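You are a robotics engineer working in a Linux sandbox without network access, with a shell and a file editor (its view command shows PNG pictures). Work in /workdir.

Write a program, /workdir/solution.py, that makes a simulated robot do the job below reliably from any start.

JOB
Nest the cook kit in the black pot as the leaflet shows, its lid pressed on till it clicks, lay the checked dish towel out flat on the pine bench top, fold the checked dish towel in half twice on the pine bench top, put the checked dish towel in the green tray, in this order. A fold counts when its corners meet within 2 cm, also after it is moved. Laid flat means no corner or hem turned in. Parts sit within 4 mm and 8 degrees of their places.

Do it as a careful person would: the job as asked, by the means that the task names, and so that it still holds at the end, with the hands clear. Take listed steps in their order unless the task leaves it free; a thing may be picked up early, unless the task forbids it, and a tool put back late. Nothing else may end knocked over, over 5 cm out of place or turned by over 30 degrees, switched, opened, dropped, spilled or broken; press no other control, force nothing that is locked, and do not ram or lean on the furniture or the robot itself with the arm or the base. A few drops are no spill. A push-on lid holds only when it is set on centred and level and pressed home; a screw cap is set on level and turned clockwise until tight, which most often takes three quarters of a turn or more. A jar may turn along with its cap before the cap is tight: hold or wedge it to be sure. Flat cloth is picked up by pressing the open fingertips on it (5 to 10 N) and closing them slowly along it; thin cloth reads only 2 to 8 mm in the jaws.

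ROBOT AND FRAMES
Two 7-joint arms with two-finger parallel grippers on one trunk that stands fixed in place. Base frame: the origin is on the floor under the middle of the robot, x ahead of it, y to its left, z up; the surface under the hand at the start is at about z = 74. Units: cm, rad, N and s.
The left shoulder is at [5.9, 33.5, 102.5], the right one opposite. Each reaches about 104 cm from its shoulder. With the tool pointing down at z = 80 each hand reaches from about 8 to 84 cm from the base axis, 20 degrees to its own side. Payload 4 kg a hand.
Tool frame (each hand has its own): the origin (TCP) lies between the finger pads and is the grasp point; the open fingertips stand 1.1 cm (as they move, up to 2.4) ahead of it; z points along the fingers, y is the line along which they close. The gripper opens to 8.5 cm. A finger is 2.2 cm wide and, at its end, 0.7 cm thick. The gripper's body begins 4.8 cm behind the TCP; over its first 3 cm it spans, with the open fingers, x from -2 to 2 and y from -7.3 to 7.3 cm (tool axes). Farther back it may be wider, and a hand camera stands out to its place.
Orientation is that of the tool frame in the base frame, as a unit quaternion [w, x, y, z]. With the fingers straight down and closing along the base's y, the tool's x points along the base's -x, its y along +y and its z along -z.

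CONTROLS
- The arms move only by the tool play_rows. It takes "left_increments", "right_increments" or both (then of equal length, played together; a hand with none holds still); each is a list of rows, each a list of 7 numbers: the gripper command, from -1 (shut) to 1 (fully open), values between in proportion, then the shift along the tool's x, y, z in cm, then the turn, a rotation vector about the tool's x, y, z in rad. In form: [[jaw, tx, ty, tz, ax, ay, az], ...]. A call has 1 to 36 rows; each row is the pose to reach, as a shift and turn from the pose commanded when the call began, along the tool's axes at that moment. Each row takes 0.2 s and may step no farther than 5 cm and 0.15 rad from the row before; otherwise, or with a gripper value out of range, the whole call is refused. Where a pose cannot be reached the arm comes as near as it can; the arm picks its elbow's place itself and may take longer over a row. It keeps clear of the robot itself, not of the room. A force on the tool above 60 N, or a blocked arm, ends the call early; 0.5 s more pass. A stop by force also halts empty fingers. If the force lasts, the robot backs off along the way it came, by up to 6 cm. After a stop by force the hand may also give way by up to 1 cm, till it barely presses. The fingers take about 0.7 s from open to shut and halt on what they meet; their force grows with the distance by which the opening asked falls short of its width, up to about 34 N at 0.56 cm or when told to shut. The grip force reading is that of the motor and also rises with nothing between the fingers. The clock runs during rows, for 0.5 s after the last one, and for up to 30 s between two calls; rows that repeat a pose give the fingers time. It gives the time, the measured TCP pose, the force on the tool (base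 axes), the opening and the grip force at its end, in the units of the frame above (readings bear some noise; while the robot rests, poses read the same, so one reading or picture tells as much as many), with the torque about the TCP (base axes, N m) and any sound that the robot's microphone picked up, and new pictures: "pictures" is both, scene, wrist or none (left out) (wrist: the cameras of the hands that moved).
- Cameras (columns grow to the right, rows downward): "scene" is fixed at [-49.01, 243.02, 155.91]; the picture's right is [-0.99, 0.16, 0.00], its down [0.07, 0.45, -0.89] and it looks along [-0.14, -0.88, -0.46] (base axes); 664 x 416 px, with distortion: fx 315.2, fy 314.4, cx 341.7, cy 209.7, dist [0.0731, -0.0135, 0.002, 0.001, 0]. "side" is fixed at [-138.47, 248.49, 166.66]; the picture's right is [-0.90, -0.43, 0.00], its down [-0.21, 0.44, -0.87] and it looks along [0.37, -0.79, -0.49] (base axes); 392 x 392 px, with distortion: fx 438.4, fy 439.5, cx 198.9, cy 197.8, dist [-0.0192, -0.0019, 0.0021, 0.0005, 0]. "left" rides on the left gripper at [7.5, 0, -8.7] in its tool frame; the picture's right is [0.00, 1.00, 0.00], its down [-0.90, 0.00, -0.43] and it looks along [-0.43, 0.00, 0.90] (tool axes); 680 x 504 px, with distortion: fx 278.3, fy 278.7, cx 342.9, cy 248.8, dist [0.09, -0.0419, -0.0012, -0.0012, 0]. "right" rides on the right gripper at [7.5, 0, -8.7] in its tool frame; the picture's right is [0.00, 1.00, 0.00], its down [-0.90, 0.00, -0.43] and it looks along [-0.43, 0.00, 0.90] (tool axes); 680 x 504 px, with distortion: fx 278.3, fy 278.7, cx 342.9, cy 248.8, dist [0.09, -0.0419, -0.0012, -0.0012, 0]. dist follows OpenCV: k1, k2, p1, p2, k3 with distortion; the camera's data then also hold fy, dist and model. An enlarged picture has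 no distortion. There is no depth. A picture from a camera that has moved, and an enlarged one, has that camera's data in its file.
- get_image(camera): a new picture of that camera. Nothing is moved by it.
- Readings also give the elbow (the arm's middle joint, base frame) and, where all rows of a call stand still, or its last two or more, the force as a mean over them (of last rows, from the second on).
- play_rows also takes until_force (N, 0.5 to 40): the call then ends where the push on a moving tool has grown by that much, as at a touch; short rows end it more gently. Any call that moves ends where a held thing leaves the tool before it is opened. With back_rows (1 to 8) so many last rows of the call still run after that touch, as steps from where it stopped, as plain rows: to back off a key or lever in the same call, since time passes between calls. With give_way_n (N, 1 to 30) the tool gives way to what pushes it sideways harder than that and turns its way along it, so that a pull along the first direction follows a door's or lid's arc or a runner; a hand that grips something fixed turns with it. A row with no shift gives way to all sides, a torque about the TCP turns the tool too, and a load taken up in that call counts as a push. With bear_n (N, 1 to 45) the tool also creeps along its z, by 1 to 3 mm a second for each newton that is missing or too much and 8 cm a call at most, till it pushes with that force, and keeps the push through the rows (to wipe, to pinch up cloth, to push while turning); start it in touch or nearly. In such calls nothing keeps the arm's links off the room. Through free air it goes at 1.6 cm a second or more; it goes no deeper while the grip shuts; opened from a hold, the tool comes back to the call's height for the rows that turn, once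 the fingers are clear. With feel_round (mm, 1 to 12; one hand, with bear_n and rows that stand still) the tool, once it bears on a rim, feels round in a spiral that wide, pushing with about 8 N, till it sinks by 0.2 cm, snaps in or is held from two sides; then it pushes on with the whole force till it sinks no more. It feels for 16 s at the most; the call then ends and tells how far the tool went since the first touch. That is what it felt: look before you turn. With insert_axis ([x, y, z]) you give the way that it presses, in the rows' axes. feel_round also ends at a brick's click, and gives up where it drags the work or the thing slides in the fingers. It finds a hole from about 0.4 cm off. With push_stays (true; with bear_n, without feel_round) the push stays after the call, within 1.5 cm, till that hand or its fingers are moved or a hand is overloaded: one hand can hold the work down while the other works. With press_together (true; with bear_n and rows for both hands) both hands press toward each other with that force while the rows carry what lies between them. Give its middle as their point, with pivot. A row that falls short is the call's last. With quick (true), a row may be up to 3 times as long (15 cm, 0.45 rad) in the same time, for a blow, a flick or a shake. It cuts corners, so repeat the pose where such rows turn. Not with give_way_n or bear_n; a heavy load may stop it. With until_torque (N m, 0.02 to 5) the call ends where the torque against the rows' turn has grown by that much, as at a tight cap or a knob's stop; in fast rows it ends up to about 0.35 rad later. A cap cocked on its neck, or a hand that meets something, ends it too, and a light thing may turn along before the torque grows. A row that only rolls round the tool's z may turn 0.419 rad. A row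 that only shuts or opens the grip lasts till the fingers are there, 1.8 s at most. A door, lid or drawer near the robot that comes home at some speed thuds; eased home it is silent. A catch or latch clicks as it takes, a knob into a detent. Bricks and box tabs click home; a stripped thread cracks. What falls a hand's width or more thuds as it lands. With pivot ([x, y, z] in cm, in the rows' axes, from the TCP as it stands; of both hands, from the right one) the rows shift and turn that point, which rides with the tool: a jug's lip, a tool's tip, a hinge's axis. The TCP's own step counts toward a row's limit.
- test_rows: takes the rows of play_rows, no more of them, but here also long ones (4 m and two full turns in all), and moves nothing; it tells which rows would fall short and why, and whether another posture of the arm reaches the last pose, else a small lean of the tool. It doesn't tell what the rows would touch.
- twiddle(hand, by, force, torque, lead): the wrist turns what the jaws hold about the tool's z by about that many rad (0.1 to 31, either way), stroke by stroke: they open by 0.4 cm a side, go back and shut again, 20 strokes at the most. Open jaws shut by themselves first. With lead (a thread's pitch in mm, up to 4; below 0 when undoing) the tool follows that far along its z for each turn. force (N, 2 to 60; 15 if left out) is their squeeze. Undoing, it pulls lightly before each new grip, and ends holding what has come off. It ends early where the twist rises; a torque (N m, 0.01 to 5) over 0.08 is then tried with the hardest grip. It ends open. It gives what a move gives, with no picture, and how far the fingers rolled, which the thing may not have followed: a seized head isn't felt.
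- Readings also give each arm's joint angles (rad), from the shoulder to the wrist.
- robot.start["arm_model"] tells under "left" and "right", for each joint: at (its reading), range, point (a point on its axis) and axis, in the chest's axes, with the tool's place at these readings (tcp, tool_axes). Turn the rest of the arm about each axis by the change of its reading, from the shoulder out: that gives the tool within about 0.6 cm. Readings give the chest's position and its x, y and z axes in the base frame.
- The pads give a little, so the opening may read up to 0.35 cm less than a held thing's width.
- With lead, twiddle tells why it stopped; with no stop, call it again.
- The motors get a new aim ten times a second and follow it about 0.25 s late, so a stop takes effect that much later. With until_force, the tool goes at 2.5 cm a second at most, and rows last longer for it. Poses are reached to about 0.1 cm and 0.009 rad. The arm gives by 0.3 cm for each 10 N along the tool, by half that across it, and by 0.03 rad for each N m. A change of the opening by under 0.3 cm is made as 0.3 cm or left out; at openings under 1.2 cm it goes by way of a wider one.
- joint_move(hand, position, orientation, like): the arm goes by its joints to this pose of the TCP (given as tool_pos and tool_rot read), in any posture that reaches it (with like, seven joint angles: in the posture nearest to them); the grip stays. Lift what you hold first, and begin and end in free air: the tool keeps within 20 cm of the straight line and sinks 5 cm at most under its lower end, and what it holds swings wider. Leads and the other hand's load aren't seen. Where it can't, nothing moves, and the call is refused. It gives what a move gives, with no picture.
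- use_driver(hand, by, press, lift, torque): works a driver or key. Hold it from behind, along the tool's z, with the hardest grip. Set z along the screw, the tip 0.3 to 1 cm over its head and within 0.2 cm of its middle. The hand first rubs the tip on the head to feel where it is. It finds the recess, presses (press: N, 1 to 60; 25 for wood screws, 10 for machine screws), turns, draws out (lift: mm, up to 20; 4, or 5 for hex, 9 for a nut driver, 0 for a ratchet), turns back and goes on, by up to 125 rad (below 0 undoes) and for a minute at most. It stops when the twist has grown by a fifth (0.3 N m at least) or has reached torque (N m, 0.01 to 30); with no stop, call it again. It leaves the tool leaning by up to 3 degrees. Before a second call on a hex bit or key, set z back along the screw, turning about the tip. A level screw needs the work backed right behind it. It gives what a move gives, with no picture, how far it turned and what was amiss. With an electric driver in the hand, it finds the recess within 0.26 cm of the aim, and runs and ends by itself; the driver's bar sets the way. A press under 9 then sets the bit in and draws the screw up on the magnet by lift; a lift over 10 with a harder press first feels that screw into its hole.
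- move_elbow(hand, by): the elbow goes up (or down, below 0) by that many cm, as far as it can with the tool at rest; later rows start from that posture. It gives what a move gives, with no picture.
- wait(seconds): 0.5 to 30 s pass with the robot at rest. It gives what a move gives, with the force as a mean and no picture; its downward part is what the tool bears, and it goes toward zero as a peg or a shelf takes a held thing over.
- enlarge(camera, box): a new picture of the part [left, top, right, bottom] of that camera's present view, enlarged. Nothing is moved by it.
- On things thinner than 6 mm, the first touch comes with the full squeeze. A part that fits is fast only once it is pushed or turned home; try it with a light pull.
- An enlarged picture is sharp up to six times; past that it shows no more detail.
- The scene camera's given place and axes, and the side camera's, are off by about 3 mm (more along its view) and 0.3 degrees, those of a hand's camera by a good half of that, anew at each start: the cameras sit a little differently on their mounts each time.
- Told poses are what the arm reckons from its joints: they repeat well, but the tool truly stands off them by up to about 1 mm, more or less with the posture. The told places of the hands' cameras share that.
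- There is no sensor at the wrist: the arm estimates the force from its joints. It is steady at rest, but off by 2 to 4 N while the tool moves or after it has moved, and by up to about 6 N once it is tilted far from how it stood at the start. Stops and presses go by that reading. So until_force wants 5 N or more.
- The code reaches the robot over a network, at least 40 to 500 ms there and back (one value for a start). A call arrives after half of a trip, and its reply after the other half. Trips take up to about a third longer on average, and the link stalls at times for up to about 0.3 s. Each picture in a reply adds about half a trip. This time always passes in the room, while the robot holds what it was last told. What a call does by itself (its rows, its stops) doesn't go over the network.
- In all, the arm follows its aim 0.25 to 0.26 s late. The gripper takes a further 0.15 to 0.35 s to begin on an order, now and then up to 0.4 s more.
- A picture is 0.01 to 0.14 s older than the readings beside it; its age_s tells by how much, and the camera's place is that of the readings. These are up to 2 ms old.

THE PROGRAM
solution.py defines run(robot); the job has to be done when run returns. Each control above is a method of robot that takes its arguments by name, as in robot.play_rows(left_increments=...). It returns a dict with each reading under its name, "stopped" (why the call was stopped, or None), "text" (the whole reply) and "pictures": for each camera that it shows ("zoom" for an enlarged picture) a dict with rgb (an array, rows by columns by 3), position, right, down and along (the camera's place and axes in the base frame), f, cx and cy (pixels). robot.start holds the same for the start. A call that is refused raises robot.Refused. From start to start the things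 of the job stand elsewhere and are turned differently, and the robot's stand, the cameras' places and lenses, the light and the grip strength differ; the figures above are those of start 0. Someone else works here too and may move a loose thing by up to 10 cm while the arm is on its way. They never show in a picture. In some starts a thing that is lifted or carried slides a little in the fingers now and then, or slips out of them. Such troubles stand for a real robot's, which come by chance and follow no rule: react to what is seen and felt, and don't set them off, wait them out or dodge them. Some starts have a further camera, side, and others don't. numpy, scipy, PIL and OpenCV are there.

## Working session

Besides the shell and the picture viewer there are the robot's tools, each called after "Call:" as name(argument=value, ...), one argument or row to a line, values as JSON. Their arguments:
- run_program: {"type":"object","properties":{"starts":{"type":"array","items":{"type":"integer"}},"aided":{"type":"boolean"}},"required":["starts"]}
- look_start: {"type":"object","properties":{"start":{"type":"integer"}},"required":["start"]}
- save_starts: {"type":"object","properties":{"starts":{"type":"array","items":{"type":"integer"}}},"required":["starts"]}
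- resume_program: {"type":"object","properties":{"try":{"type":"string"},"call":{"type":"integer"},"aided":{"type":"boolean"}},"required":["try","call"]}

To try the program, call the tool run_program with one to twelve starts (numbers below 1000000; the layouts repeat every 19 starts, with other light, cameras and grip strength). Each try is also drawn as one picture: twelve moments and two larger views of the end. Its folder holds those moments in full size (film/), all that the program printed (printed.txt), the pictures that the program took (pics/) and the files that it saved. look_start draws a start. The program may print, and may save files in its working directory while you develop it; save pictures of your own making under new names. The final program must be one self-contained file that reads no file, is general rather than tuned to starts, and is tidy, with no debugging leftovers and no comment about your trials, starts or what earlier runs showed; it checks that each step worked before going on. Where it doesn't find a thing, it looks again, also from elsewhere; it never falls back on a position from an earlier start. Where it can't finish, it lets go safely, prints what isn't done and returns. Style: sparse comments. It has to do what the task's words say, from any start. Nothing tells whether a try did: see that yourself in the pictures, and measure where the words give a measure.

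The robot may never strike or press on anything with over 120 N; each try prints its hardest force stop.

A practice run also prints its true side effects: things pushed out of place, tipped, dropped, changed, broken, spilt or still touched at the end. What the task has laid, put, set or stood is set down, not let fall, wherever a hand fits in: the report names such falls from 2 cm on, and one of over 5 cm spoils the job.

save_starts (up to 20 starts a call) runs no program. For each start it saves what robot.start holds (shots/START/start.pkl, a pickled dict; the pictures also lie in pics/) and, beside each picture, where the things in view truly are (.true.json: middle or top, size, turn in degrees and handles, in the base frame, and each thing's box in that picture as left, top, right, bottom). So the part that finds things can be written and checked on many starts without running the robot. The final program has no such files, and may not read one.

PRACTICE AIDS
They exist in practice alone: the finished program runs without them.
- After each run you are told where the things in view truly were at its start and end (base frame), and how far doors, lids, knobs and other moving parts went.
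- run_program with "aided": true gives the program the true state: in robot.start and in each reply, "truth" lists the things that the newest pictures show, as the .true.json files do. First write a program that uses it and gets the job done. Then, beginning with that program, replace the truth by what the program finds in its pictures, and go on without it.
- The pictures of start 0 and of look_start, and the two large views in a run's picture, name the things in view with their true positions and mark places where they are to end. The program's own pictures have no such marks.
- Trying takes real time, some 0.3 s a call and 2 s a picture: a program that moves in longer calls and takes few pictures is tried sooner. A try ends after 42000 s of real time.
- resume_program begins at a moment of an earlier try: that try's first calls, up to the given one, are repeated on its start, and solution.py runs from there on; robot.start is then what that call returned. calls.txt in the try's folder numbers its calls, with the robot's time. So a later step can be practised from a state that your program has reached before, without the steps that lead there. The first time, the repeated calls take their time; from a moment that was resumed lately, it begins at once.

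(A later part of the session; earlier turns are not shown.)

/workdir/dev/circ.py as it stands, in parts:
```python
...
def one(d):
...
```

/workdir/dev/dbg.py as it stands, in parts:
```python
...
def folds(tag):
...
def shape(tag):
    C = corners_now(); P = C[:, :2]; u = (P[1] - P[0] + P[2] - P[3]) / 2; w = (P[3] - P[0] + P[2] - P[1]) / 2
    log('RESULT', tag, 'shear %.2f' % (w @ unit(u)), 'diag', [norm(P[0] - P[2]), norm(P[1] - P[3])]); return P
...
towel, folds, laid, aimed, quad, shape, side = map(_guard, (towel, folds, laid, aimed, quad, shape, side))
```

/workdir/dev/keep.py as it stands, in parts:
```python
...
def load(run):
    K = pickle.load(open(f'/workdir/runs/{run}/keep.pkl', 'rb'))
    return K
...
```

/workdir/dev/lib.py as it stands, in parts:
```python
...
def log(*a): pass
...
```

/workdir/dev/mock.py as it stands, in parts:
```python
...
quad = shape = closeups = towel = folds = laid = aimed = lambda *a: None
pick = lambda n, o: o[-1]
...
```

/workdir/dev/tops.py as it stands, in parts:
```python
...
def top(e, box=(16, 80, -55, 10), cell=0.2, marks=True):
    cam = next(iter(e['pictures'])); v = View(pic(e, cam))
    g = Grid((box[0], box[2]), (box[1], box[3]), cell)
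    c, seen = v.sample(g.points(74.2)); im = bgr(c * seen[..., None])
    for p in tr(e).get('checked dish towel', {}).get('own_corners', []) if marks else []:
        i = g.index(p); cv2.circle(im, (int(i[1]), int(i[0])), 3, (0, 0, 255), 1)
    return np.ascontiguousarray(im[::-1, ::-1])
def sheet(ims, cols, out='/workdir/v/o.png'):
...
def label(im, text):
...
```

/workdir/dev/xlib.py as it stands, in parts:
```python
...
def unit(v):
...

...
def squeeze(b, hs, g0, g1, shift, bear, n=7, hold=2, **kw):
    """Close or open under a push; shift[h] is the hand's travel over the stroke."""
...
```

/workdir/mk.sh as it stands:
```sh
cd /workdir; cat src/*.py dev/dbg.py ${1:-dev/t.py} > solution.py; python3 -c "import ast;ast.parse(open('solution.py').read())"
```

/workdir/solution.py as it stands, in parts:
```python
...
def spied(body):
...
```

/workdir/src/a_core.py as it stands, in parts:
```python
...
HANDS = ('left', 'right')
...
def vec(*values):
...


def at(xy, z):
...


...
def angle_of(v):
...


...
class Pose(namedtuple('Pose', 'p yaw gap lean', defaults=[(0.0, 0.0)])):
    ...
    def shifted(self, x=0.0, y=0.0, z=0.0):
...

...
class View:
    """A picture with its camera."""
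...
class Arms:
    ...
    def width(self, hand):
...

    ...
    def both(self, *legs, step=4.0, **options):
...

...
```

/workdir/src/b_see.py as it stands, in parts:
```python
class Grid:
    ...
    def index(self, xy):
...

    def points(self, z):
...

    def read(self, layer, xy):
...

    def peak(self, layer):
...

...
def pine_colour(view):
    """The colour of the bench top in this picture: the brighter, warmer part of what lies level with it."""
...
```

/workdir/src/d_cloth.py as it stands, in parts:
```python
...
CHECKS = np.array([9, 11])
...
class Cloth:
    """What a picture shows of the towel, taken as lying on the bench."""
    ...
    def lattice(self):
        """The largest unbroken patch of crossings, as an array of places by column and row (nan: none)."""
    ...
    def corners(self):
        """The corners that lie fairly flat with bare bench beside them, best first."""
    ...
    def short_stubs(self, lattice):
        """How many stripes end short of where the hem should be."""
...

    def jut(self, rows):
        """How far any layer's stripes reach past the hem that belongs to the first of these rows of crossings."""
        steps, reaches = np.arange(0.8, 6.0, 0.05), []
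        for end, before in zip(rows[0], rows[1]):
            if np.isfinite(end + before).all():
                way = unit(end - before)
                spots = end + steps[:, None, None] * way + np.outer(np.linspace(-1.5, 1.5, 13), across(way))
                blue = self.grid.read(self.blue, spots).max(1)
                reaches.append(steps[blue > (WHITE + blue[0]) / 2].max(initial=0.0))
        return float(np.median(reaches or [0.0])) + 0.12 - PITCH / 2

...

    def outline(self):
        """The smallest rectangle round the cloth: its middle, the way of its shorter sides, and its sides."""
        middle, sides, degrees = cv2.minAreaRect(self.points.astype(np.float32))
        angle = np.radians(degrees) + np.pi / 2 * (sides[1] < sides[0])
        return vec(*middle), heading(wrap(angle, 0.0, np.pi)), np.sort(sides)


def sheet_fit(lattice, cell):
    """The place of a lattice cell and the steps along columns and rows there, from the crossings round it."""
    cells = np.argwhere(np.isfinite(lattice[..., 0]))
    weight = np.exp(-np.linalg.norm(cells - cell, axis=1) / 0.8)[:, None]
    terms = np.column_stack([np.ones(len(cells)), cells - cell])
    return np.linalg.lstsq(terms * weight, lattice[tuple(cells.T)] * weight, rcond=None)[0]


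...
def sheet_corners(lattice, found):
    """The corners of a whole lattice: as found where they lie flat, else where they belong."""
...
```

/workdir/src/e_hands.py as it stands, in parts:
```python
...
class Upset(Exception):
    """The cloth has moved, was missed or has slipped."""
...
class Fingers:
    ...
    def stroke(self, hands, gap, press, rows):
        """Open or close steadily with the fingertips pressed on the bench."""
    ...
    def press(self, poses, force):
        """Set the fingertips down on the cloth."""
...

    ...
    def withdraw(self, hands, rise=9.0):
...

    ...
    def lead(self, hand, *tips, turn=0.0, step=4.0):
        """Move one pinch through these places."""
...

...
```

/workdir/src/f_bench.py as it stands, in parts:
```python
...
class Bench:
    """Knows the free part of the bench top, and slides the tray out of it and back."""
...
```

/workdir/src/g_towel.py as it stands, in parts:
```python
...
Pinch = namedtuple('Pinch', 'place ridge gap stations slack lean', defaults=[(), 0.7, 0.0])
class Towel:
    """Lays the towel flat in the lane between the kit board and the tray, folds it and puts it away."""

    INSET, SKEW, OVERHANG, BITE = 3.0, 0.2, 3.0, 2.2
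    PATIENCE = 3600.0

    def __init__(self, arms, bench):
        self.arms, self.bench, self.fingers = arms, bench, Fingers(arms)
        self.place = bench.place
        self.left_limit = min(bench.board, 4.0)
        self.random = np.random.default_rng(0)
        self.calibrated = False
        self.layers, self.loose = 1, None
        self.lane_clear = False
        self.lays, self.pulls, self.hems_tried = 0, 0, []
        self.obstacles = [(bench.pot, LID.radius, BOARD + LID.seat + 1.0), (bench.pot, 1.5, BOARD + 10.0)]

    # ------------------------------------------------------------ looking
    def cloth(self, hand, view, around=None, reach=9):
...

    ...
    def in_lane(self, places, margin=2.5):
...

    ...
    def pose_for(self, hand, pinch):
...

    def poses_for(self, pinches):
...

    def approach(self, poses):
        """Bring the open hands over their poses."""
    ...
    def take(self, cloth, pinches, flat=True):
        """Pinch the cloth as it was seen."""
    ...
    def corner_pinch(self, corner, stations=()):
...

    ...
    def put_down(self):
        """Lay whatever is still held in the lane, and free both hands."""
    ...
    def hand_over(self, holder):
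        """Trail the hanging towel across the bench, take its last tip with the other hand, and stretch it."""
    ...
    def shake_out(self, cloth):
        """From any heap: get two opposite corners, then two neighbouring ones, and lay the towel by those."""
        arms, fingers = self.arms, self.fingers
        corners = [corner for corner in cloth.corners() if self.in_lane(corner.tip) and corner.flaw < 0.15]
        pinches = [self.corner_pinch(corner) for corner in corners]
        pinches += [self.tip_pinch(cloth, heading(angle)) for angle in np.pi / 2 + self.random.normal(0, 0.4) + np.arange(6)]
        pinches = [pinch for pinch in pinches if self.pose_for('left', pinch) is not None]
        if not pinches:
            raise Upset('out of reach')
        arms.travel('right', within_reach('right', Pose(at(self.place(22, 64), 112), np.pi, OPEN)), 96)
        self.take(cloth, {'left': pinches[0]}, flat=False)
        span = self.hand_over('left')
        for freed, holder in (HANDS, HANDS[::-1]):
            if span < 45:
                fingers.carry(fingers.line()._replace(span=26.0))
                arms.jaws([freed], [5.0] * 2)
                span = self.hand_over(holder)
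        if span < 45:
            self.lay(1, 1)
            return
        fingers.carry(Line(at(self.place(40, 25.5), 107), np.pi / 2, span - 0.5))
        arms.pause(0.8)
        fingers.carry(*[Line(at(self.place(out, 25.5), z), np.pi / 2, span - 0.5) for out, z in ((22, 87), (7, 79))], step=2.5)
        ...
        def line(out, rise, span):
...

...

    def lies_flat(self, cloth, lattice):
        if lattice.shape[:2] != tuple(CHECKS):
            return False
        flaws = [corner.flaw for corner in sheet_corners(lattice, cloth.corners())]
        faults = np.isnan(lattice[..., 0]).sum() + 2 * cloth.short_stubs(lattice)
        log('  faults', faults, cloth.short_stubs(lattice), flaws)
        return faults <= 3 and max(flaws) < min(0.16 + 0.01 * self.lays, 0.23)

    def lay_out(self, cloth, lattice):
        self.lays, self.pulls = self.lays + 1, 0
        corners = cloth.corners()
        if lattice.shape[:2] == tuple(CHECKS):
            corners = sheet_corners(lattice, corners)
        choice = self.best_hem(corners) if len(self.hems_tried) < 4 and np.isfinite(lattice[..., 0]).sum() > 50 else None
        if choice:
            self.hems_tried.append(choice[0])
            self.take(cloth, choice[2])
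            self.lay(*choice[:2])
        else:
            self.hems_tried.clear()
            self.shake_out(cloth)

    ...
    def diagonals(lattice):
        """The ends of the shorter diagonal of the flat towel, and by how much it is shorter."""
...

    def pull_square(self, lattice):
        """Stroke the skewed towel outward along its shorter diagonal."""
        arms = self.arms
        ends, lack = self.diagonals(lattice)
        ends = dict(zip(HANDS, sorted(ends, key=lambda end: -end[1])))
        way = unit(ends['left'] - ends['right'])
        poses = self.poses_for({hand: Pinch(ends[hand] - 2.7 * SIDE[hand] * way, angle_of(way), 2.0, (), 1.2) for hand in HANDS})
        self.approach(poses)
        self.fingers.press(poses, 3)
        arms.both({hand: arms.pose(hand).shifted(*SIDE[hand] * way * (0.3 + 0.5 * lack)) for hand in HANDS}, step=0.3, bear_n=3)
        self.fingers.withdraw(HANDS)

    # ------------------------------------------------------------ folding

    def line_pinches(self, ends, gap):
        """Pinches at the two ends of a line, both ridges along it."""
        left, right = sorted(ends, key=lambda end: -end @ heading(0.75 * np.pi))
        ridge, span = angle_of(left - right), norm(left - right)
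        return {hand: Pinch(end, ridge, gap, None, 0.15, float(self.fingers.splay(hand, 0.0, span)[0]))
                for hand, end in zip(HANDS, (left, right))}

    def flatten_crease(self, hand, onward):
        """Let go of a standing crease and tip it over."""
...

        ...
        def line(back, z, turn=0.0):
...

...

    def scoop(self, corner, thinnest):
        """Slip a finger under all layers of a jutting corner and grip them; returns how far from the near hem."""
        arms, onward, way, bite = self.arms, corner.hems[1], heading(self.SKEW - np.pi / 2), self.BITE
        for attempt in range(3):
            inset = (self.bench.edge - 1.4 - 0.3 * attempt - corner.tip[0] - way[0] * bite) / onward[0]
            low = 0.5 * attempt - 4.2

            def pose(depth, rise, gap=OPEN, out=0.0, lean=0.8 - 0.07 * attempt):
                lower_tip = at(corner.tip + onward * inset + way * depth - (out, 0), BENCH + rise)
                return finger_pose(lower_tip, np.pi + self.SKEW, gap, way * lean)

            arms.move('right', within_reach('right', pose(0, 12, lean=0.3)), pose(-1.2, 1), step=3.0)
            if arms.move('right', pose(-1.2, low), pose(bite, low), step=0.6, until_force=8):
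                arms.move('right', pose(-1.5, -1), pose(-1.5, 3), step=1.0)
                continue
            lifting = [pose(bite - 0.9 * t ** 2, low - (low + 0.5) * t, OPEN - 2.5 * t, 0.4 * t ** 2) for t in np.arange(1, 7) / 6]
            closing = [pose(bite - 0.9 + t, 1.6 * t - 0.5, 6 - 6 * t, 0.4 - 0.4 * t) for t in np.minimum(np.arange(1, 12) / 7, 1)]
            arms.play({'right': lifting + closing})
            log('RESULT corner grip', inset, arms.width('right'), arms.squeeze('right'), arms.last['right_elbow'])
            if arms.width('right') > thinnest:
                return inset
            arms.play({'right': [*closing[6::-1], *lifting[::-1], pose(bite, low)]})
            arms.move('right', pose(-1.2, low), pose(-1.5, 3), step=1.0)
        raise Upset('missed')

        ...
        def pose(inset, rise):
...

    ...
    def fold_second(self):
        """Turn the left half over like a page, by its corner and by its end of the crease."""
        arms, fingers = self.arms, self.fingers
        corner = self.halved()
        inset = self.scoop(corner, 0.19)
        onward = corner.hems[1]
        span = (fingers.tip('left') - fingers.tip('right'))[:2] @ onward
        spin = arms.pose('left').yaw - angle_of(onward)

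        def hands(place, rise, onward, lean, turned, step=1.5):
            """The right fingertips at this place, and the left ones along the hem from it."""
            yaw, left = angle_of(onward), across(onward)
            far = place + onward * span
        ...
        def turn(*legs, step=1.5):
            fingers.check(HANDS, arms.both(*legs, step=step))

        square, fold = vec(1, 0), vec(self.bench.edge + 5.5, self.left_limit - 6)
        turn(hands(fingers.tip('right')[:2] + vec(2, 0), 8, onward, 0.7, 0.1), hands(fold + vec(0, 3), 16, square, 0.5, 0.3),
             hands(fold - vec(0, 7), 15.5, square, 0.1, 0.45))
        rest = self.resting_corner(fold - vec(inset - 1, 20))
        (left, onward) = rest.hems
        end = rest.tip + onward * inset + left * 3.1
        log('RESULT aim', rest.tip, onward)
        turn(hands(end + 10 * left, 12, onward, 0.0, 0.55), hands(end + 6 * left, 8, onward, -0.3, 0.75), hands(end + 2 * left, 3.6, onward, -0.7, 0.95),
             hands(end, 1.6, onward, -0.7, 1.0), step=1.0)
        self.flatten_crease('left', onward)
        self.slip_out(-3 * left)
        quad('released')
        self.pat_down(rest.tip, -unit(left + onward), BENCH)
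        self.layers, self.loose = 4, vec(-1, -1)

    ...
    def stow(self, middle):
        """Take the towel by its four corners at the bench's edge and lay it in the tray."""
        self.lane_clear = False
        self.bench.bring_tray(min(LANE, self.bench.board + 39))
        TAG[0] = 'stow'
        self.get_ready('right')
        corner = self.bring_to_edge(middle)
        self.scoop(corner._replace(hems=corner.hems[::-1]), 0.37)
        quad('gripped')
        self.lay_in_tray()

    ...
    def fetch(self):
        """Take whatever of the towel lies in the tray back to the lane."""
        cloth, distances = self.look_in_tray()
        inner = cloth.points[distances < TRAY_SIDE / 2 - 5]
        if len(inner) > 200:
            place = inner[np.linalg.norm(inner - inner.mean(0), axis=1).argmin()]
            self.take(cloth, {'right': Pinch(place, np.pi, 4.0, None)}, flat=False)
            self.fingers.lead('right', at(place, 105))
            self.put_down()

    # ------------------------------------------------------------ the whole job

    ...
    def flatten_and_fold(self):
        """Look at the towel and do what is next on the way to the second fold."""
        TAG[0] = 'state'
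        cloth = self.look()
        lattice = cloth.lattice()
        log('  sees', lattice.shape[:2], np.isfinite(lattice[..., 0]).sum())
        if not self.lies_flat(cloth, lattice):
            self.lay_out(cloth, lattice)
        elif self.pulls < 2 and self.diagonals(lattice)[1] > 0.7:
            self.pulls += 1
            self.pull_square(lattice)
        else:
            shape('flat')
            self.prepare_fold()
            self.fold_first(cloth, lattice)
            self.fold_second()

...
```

```bash
cd /workdir && python3 - <<'E'
p='src/g_towel.py'; s=open(p).read()
def rep(a,b):
    global s
    assert s.count(a)==1,(s.count(a),a)
    s=s.replace(a,b)
rep("""        self.lays, self.pulls, self.hems_tried = 0, 0, []
""","""        self.lays, self.pulls, self.hems_tried = 0, 0, []
        self.fewest_faults, self.bunched = self.MENDABLE, False
""")
rep("""    PATIENCE = 3600.0
""","""    MENDABLE = 15
    PATIENCE = 3600.0
""")
rep("""        pinches = [self.corner_pinch(corner) for corner in corners]
""","""        # Where layers lie together, a corner would bring them all up; the middle gives only the top one.
        pinches = [Pinch(cloth.innermost(), np.pi, 4.0)] if self.bunched else []
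        pinches += [self.corner_pinch(corner) for corner in corners]
""")
rep("""        self.take(cloth, {'left': pinches[0]}, flat=False)
        span = self.hand_over('left')
""","""        self.take(cloth, {'left': pinches[0]}, flat=False)
        self.bunched = True
        span = self.hand_over('left')
        self.bunched = False
""")
a=s.index("    def lies_flat("); b=s.index("    def lay_out(")
s=s[:a]+s[b:]
rep("""        self.lays, self.pulls = self.lays + 1, 0
""","""        self.lays, self.pulls, self.fewest_faults = self.lays + 1, 0, self.MENDABLE
""")
a=s.index("    def pull_square("); b=s.index("    # ------------------------------------------------------------ folding")
s=s[:a]+'''    def stroke_apart(self, strokes, gap):
        """Press lightly on two opposite corners, and stroke each from its place by its shift."""
        arms = self.arms
        strokes = dict(zip(HANDS, sorted(strokes, key=lambda stroke: -stroke[0][1])))
        poses = self.poses_for({hand: Pinch(place, angle_of(shift), gap, (), 1.2) for hand, (place, shift) in strokes.items()})
        self.approach(poses)
        self.fingers.press(poses, 3)
        arms.both({hand: arms.pose(hand).shifted(*shift) for hand, (_, shift) in strokes.items()}, step=0.3, bear_n=3)
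        self.fingers.withdraw(HANDS)

    def pull_square(self, lattice):
        """Stroke the skewed towel outward along its shorter diagonal."""
        (a, b), lack = self.diagonals(lattice)
        log('RESULT square', lack)
        self.stroke_apart([(end - 2.7 * way, (0.3 + 0.5 * lack) * way) for end, way in ((a, unit(a - b)), (b, unit(b - a)))], 2.0)

    def pull_pleat(self, cloth, lattice):
        """Stroke the worst corner out to where it belongs, while the opposite one is held."""
        worst = np.argmax([corner.flaw for corner in sheet_corners(lattice, cloth.corners())])
        cell = np.array(divmod(worst, 2)) * (CHECKS - 1)
        goal, opposite = (sheet_fit(lattice, end, 20.0)[0] for end in (cell, CHECKS - 1 - cell))
        way = unit(goal - opposite)
        reach = cloth.points @ way
        place = cloth.points[reach > reach.max() - 2.4].mean(0)
        log('RESULT pleat', place, goal - place)
        self.stroke_apart([(place, goal + 1.8 * way - place), (opposite + 2.7 * way, -0.2 * way)], 1.0)

'''+s[b:]
rep("""        if not self.lies_flat(cloth, lattice):
            self.lay_out(cloth, lattice)
""","""        faults, flaw = cloth.faults(lattice)
        if flaw > 0.16 and faults < self.fewest_faults:
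            self.fewest_faults = faults
            self.pull_pleat(cloth, lattice)
        elif faults > 3 or flaw > min(0.18 + 0.01 * self.lays, 0.23):
            self.lay_out(cloth, lattice)
""")
rep("""    def scoop(self, corner, thinnest):""","""    def scoop(self, corner):""")
rep("""            if arms.width('right') > thinnest:
""","""            if 0.1 < arms.width('right') + 0.0025 * arms.squeeze('right') - 0.082 * self.layers < 0.4:
""")
rep("self.scoop(corner, 0.19)","self.scoop(corner)")
rep("self.scoop(corner._replace(hems=corner.hems[::-1]), 0.37)","self.scoop(corner._replace(hems=corner.hems[::-1]))")
rep("""            self.fingers.lead('right', at(place, 105))
            self.put_down()
""","""            self.fingers.lead('right', at(place, 105))
            self.put_down()
            self.bunched = False
""")
rep("""                self.put_down()
                self.layers = 1
""","""                self.put_down()
                self.layers, self.bunched = 1, self.bunched or self.layers == 4
""")
rep("left * 3.1","left * pick('aim', [3.1, 3.5])")
rep("""        inset = self.scoop(corner)
""","""        inset = self.scoop(corner)
        folds('laid')
""")
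rep("""        self.flatten_crease('left', onward)
""","""        quad('turned')
        self.flatten_crease('left', onward)
""")
open(p,'w').write(s)

p='src/d_cloth.py'; s=open(p).read()
rep('''    def jut(self, rows):''','''    def faults(self, lattice):
        """How many crossings and stripe ends of the flat towel are missing, and its worst corner's flaw."""
        if lattice.shape[:2] != tuple(CHECKS):
            return np.inf, 1.0
        flaws = [corner.flaw for corner in sheet_corners(lattice, self.corners())]
        log('  faults', np.isnan(lattice[..., 0]).sum(), self.short_stubs(lattice), flaws)
        return np.isnan(lattice[..., 0]).sum() + 2 * self.short_stubs(lattice), max(flaws)

    def jut(self, rows):''')
rep('''    def outline(self):''','''    def innermost(self):
        return self.grid.peak(ndimage.distance_transform_edt(self.mask))[0]

    def outline(self):''')
rep("def sheet_fit(lattice, cell):","def sheet_fit(lattice, cell, reach=0.8):")
rep("axis=1) / 0.8)[:, None]","axis=1) / reach)[:, None]")
open(p,'w').write(s)
E
cat src/b_see.py; cat dev/lib.py; cat dev/mock.py
```

```text
class Grid:
    """A square-celled map of a level patch; rows run along x, columns along y."""

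    def __init__(self, low, high, cell):
        self.low, self.cell = np.asarray(low, float), cell
        self.shape = tuple(np.ceil((np.asarray(high) - self.low) / cell).astype(int))
        self.xy = self.place(np.moveaxis(np.indices(self.shape), 0, -1))

    def place(self, index):
        return self.low + np.asarray(index) * self.cell

    def index(self, xy):
        return (np.asarray(xy)[..., :2] - self.low) / self.cell

    def points(self, z):
        return np.dstack([self.xy, np.full(self.shape, z)])

    def read(self, layer, xy):
        index = np.moveaxis(self.index(xy), -1, 0)
        flat = ndimage.map_coordinates(layer.astype(np.float32), index.reshape(2, -1), order=1)
        return flat.reshape(index.shape[1:])

    def peak(self, layer):
        return self.place(np.unravel_index(layer.argmax(), self.shape)), float(layer.max())

    def distance(self, xy):
        return np.linalg.norm(self.xy - xy, axis=-1)

    def disc(self, outer, inner=-1.0):
        """Offsets of a kernel's cells, and weights that average over a ring."""
        reach = int(np.ceil(outer / self.cell)) + 1
        offsets = np.moveaxis(np.mgrid[-reach:reach + 1, -reach:reach + 1], 0, -1) * self.cell
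        radius = np.linalg.norm(offsets, axis=-1)
        weight = np.clip(np.minimum(outer - radius, radius - inner) / self.cell + 0.5, 0, 1)
        return offsets, (weight / weight.sum()).astype(np.float32)

    def ring_mean(self, layer, outer, inner=-1.0):
        return correlate(layer, self.disc(outer, inner)[1])


def correlate(layer, kernel):
    return cv2.filter2D(layer.astype(np.float32), -1, kernel.astype(np.float32), borderType=cv2.BORDER_CONSTANT)


def blur(layer, sigma):
    return cv2.GaussianBlur(layer.astype(np.float32), (0, 0), sigma)


def ramp(value, low, high):
    return np.clip((value - low) / (high - low), 0, 1)


def log_colour(colours):
    return np.log(colours + 14.0)


LIGHT, RED, BLUE = range(3)


def tints(colours, reference):
    """Lightness, redness and blueness against a reference colour."""
    change = log_colour(colours) - reference
    return np.stack([change.mean(-1), change[..., 0] - change[..., 1], change[..., 2] - change[..., 1]], -1)


def pine_colour(view):
    """The colour of the bench top in this picture: the brighter, warmer part of what lies level with it."""
    points = Grid((25, -80), (80, 55), 1.0).points(BENCH)
    colours, seen = view.sample(points)
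    colours = log_colour(colours[seen & view.past_fingers(points)])
    warmth = colours[:, 0] - colours[:, 2]
    colours = colours[warmth >= np.percentile(warmth, 30)]
    lightness = colours.mean(1)
    return np.median(colours[lightness >= np.median(lightness)], axis=0)


def edge_field(colours, seen, soft=0.035):
    """Edge direction as a doubled angle, of length near 1 on a clear edge."""
    smooth = blur(log_colour(colours), 0.8)
    dx, dy = np.gradient(smooth, axis=(0, 1))
    xx, yy, xy = (blur((a * b).mean(-1), 0.8) for a, b in ((dx, dx), (dy, dy), (dx, dy)))
    scale = seen / (xx + yy + soft ** 2)
    return (xx - yy) * scale, 2 * xy * scale


def circle_evidence(grid, colours, seen, radius):
    """For each cell, how much of a circle round it lies on edges that run along it."""
    cosine, sine = edge_field(colours, seen)
    offsets, weight = grid.disc(radius + 0.1, radius - 0.1)
    angle = 2 * np.arctan2(offsets[..., 1], offsets[..., 0])
    return correlate(cosine, weight * np.cos(angle)) + correlate(sine, weight * np.sin(angle))


Circle = namedtuple('Circle', 'centre radius support')


def fit_circle(view, centre, z, radius, reach=0.5, spread=0.0, bright=False):
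    """The level circle that best fits the edges (or bright lines) near a guess; support is 0 to 1."""
    spokes = heading(np.linspace(0, 2 * np.pi, 120, endpoint=False)).T
    cell = 0.02
    for span in (reach, 0.12):
        margin = 1.5 * span + spread + 0.4
        radii = np.arange(radius - margin, radius + margin, cell)
        ring = centre + spokes[:, None] * radii[None, :, None]
        colours, seen = view.sample(np.dstack([ring, np.full(ring.shape[:2], z)]))
        smooth = ndimage.gaussian_filter(log_colour(colours), (0.7, 0.05 / cell, 0), mode=('wrap', 'nearest', 'nearest'))
        if bright:
            light = smooth.mean(-1)
            strength = np.maximum(light - ndimage.grey_opening(light, (1, int(0.4 / cell))), 0) * 6 * seen
        else:
            strength = np.sqrt((np.gradient(smooth, cell, axis=1) ** 2).mean(-1)) * seen
        strength /= strength + 1.2
        steps = np.linspace(-span, span, 25)
        shifts = np.stack(np.meshgrid(steps, steps), -1).reshape(-1, 2)
        best = Circle(centre, radius, -1.0)
        for size in radius + np.arange(-spread, spread + 1e-6, 0.01):
            where = (size + shifts @ spokes.T - radii[0]) / cell
            rays = np.broadcast_to(np.arange(len(spokes)), where.shape)
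            scores = ndimage.map_coordinates(strength, [rays, where], order=1).mean(1)
            if scores.max() > best.support:
                best = Circle(centre + shifts[scores.argmax()], size, float(scores.max()))
        centre = best.centre
    return best
import glob, sys
sys.path.insert(0, '/workdir/dev')
exec(''.join(open(f).read() for f in sorted(glob.glob('/workdir/src/*.py'))))
from keep import *
def log(*a): pass
TAG = ['']
"""Kinematic stand-in for the robot: mock.py E B"""
import sys, glob, pickle
exec(''.join(open(f).read() for f in sorted(glob.glob('/workdir/src/*.py'))))
E, B = float(sys.argv[1]), float(sys.argv[2]); TAG = ['']; TRUTH = {}
def log(*a):
    if len(sys.argv) > 3: print(*[np.round(v, 2) if isinstance(v, (float, np.ndarray)) else v for v in a])
quad = shape = closeups = towel = folds = laid = aimed = lambda *a: None
pick = lambda n, o: o[-1]
W = dict(origin=vec(E + 6, B - 45), angle=0.1, size=vec(SIZE[0], 30), tray=Tray(vec(E + 20, B - 57), 0.2), swap=False)
def render(p, M):
    ax = np.array([M @ vec(0, 1, 0), M @ unit(vec(-0.9, 0, -0.43)), M @ unit(vec(-0.43, 0, 0.9))]); o = p + M @ vec(7.5, 0, -8.7)
    v, u = np.mgrid[:504, :680]; d = np.dstack([(u - 340) / 278, (v - 250) / 278, np.ones(u.shape)]) @ ax
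    P = lambda z: (o + d * ((z - o[2]) / np.minimum(d[..., 2:], -1e-3)))[..., :2]
    q = P(74); im = np.zeros((504, 680, 3)) + (70, 60, 50); im[q[..., 0] > E] = (215, 175, 125)
    im[(q[..., 1] > B) & (q[..., 0] > E + 4) & (q[..., 0] < E + 37)] = (130, 100, 80)
    t = W['tray']; r = P(77) - t.centre; im[(abs(r @ heading(t.turn)) < 14.5) & (abs(r @ across(heading(t.turn))) < 14.5)] = (75, 120, 55)
    r = P(74.3) - W['origin']; a, b = r @ heading(W['angle']), r @ across(heading(W['angle']))
    m = (a > 0) & (b > 0) & (a < W['size'][0]) & (b < W['size'][1]); im[m] = (215, 200, 185)
    if W['swap']: a, b = b, a
    im[m & (abs(a % PITCH - PITCH / 2) < 0.58)] = (110, 135, 165); im[m & (abs(b % PITCH - PITCH / 2) < 0.58)] = (55, 85, 140)
    return dict(rgb=cv2.GaussianBlur(im, (0, 0), 0.8), position=o, right=ax[0], down=ax[1], along=ax[2], f=278., cx=340., cy=250.)
class Robot:
    def __init__(s):
        s.p = {h: vec(50, 20 * SIDE[h], 101) for h in HANDS}; s.M = {h: DOWN for h in HANDS}; s.g = {h: 8.5 for h in HANDS}; s.t = 0; s.start = s.reply(); s.worst = {}
    def reply(s, **k):
        r = dict(stopped=None, text='', **k)
        for h in HANDS:
            x, y, z, w = Rotation.from_matrix(s.M[h]).as_quat()
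            r.update({h + '_tool_pos': s.p[h].copy(), h + '_tool_rot': [w, x, y, z], h + '_finger_gap': max(s.g[h], 0.3), h + '_grip_force': 30, h + '_force': [0, 0, 0]})
        return r
    def play_rows(s, **k):
        rows = {h: np.array(k[h + '_increments']) for h in HANDS if h + '_increments' in k}; p0, M0 = dict(s.p), dict(s.M)
        n = len(next(iter(rows.values()))); assert 1 <= n <= 36; s.t += 0.2 * n + 0.7
        for i in range(n):
            for h, r in rows.items():
                p, M = p0[h] + M0[h] @ r[i, 1:4], M0[h] @ Rotation.from_rotvec(r[i, 4:]).as_matrix()
                assert norm(p - s.p[h]) <= 5 and Rotation.from_matrix(s.M[h].T @ M).magnitude() <= 0.15, (TAG, norm(p - s.p[h]), Rotation.from_matrix(s.M[h].T @ M).magnitude())
                s.p[h], s.M[h], s.g[h] = p, M, (r[i, 0] + 1) * 4.25
                d = norm(p - M[:, 2] * 31 - SHOULDER[h]); tw = twist(h, p, np.arctan2(-M[0, 1], M[1, 1]))
                w = s.worst.setdefault((TAG[0], h[0]), [99, 0, 0, 0, 99]); w[:4] = min(w[0], d), max(w[1], d), max(w[2], tw), max(w[3], np.arccos(min(1, -M[2, 2])))
            w[4] = min(w[4], *[norm(s.p['left'] - s.M['left'][:, 2] * a - s.p['right'] + s.M['right'][:, 2] * a) for a in (8, 20, 31)])
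        return s.reply()
    def get_image(s, camera): return s.reply(pictures={camera: render(s.p[camera], s.M[camera])})
    def enlarge(s, camera, box): return s.reply(pictures={"zoom": render(s.p[camera], s.M[camera])})
    def wait(s, seconds): return s.reply()
def after(cls, name, f):
    g = getattr(cls, name)
    def h(self, *a, **k): r = g(self, *a, **k); f(self, *a); return r
    setattr(cls, name, h)
after(Towel, 'lay', lambda s, *a: W.update(origin=vec(E + 3, B - 49), angle=0.0, size=SIZE, swap=False))
def drawn(s, y, depth, edge, end):
    first = TAG[0] == 'fold1'; size = vec(SIZE[1] / 2, SIZE[0]) if first else SIZE / 2
    W.update(origin=vec(end[0] + 1 - size[0], y - size[1] / 2), size=size, swap=first)
after(Towel, 'draw_on', drawn)
after(Towel, 'stow', lambda s, *a: W.update(origin=W['tray'].centre - SIZE / 4))
g0 = Bench.rim_grip
def rg(tray, gap):
    if gap == 0: W['tray'] = tray
    return g0(tray, gap)
Bench.rim_grip = staticmethod(rg)
if __name__ == '__main__':
    r = Robot(); a = Arms(r); b = Bench(a, vec(E + 30.3, B + 6.8))
    try:
        b.survey(); Towel(a, b).run(); print('done', r.t)
    finally:
        for k, w in r.worst.items(): print(k, 'dist %.1f..%.1f twist %.2f lean %.2f apart %.1f' % tuple(w))
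```

```bash
cd /workdir && python3 - <<'E'
p='src/g_towel.py'; s=open(p).read()
a="""        arms = self.arms
        strokes = dict(zip("""
assert s.count(a)==1
s=s.replace(a,"""        arms = self.arms
        if not self.in_lane([place + shift for place, shift in strokes], 1.8).all():
            raise Upset('out of reach')
        strokes = dict(zip(""")
open(p,'w').write(s)
E
cat > /tmp/chk.py <<'E'
exec(open('/workdir/dev/tops.py').read().split("if __name__")[0])
import re
ims=[]
for R,I in (('138',(42,45,48,51,54,60)),('139',(42,45,48,51,54,69))):
    K=load('111_start'+R); l=[x for x in open(f'/workdir/runs/111_start{R}/log.txt') if '] bench' in x][0].split('bench')[1].split(); E,B=float(l[0]),float(l[1])
    b=Bench(None,vec(E+30.3,B+6.8),None); b.edge,b.board=E,B; t=Towel(None,b)
    pine=pine_colour(View(pic([e for e in K if e['tag']=='bench'][0])))
    for j in I:
        c=Cloth(View(pic(K[j])),pine,b.place(-4,64),b.place(56,-6)); lat=c.lattice(); got=[]
        t.stroke_apart=lambda strokes,gap: got.extend(strokes)
        t.pull_pleat(c,lat)
        st=dict(zip(HANDS, sorted(got, key=lambda stroke: -stroke[0][1])))
        print(R,j,c.faults(lat),t.in_lane([p+s for p,s in got],1.8),[ (lambda p: None if p is None else np.round([p.yaw-angle_of(s),*p.lean],2))(t.pose_for(h,Pinch(pl,angle_of(s),1.0,(),1.2))) for h,(pl,s) in st.items()], c.innermost())
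        m=c.points.mean(0); im=top(K[j],(m[0]-26,m[0]+26,m[1]-26,m[1]+26),0.16)
        px=lambda p:(int((m[1]+26-p[1])/0.16),int((m[0]+26-p[0])/0.16))
        for p,s in got: cv2.circle(im,px(p),3,(0,255,0),-1); cv2.line(im,px(p),px(p+s),(0,0,255),2)
        ims.append(label(im,f'{R} {j}'))
sheet(ims,4)
E
python3 /tmp/chk.py
```

```text
138 42 (np.int64(9), np.float64(0.37)) [ True  True] [array([ 0., -0.,  0.]), array([ 3.14, -0.  ,  0.  ])] [ 47.35 -18.25]
138 45 (np.int64(4), np.float64(0.37)) [ True  True] [array([ 0., -0.,  0.]), array([ 3.14, -0.  ,  0.  ])] [ 41.15 -17.05]
138 48 (np.int64(19), np.float64(0.37)) [ True  True] [array([ 0., -0.,  0.]), array([ 3.14, -0.  ,  0.  ])] [ 45.15 -24.05]
138 51 (np.int64(1), np.float64(0.31)) [ True  True] [array([ 3.14, -0.  , -0.  ]), array([ 0., -0., -0.])] [ 45.55 -23.45]
138 54 (np.int64(4), np.float64(0.37)) [ True  True] [array([ 0., -0.,  0.]), array([ 3.14, -0.  ,  0.  ])] [ 47.35 -16.25]
138 60 (np.int64(16), np.float64(0.37)) [ True  True] [array([ 0., -0.,  0.]), array([ 3.14, -0.  ,  0.  ])] [ 45.75 -14.05]
139 42 (np.int64(0), 0.17775362296896344) [ True  True] [array([ 3.14, -0.  , -0.  ]), array([ 0.  , -0.08, -0.06])] [ 48.55 -17.66]
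139 45 (np.int64(13), np.float64(0.43)) [ True  True] [array([ 0., -0.,  0.]), array([ 3.14, -0.  ,  0.  ])] [ 45.15 -20.46]
139 48 (np.int64(4), np.float64(0.37)) [ True  True] [array([ 3.14, -0.  , -0.  ]), array([ 0.  , -0.08, -0.06])] [ 45.75 -18.26]
139 51 (np.int64(6), np.float64(0.43)) [ True  True] [array([ 0., -0.,  0.]), array([ 3.14, -0.  ,  0.  ])] [ 45.55 -20.06]
139 54 (np.int64(6), 0.18150923314647466) [ True  True] [array([ 3.14, -0.  , -0.  ]), array([ 0.  , -0.08, -0.06])] [ 44.95 -17.46]
139 69 (np.int64(1), np.float64(0.31)) [ True  True] [array([ 0., -0.,  0.]), array([ 3.14, -0.  ,  0.  ])] [ 44.55 -26.86]
```

View /workdir/v/o.png

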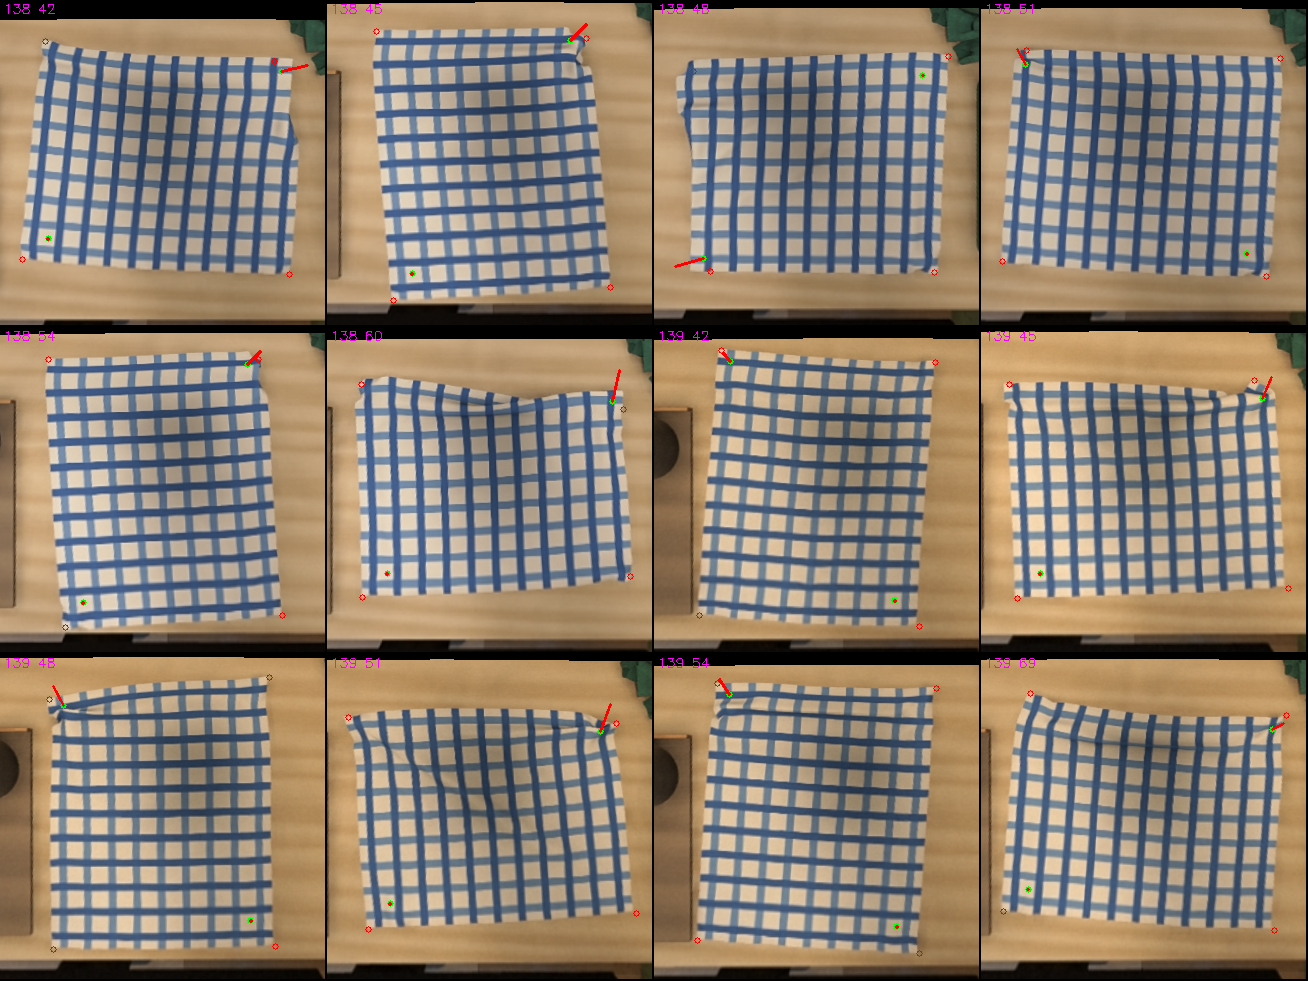

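```bash
cd /workdir && cat > dev/t.py <<'E'

Towel.PATIENCE = 1400
_pa = Towel.put_away
def _put_away(self):
    _pa(self); log('RESULT SUCCESS')
    if self.arms.last['time'] < 1000: raise Upset('again')
Towel.put_away = _put_away
run = spied(run)
E
sh mk.sh && rm -rf dev/src_113 && cp -r src dev/src_113 && python3 -m pyflakes solution.py 2>/dev/null | head
```

```text
(no output)
```

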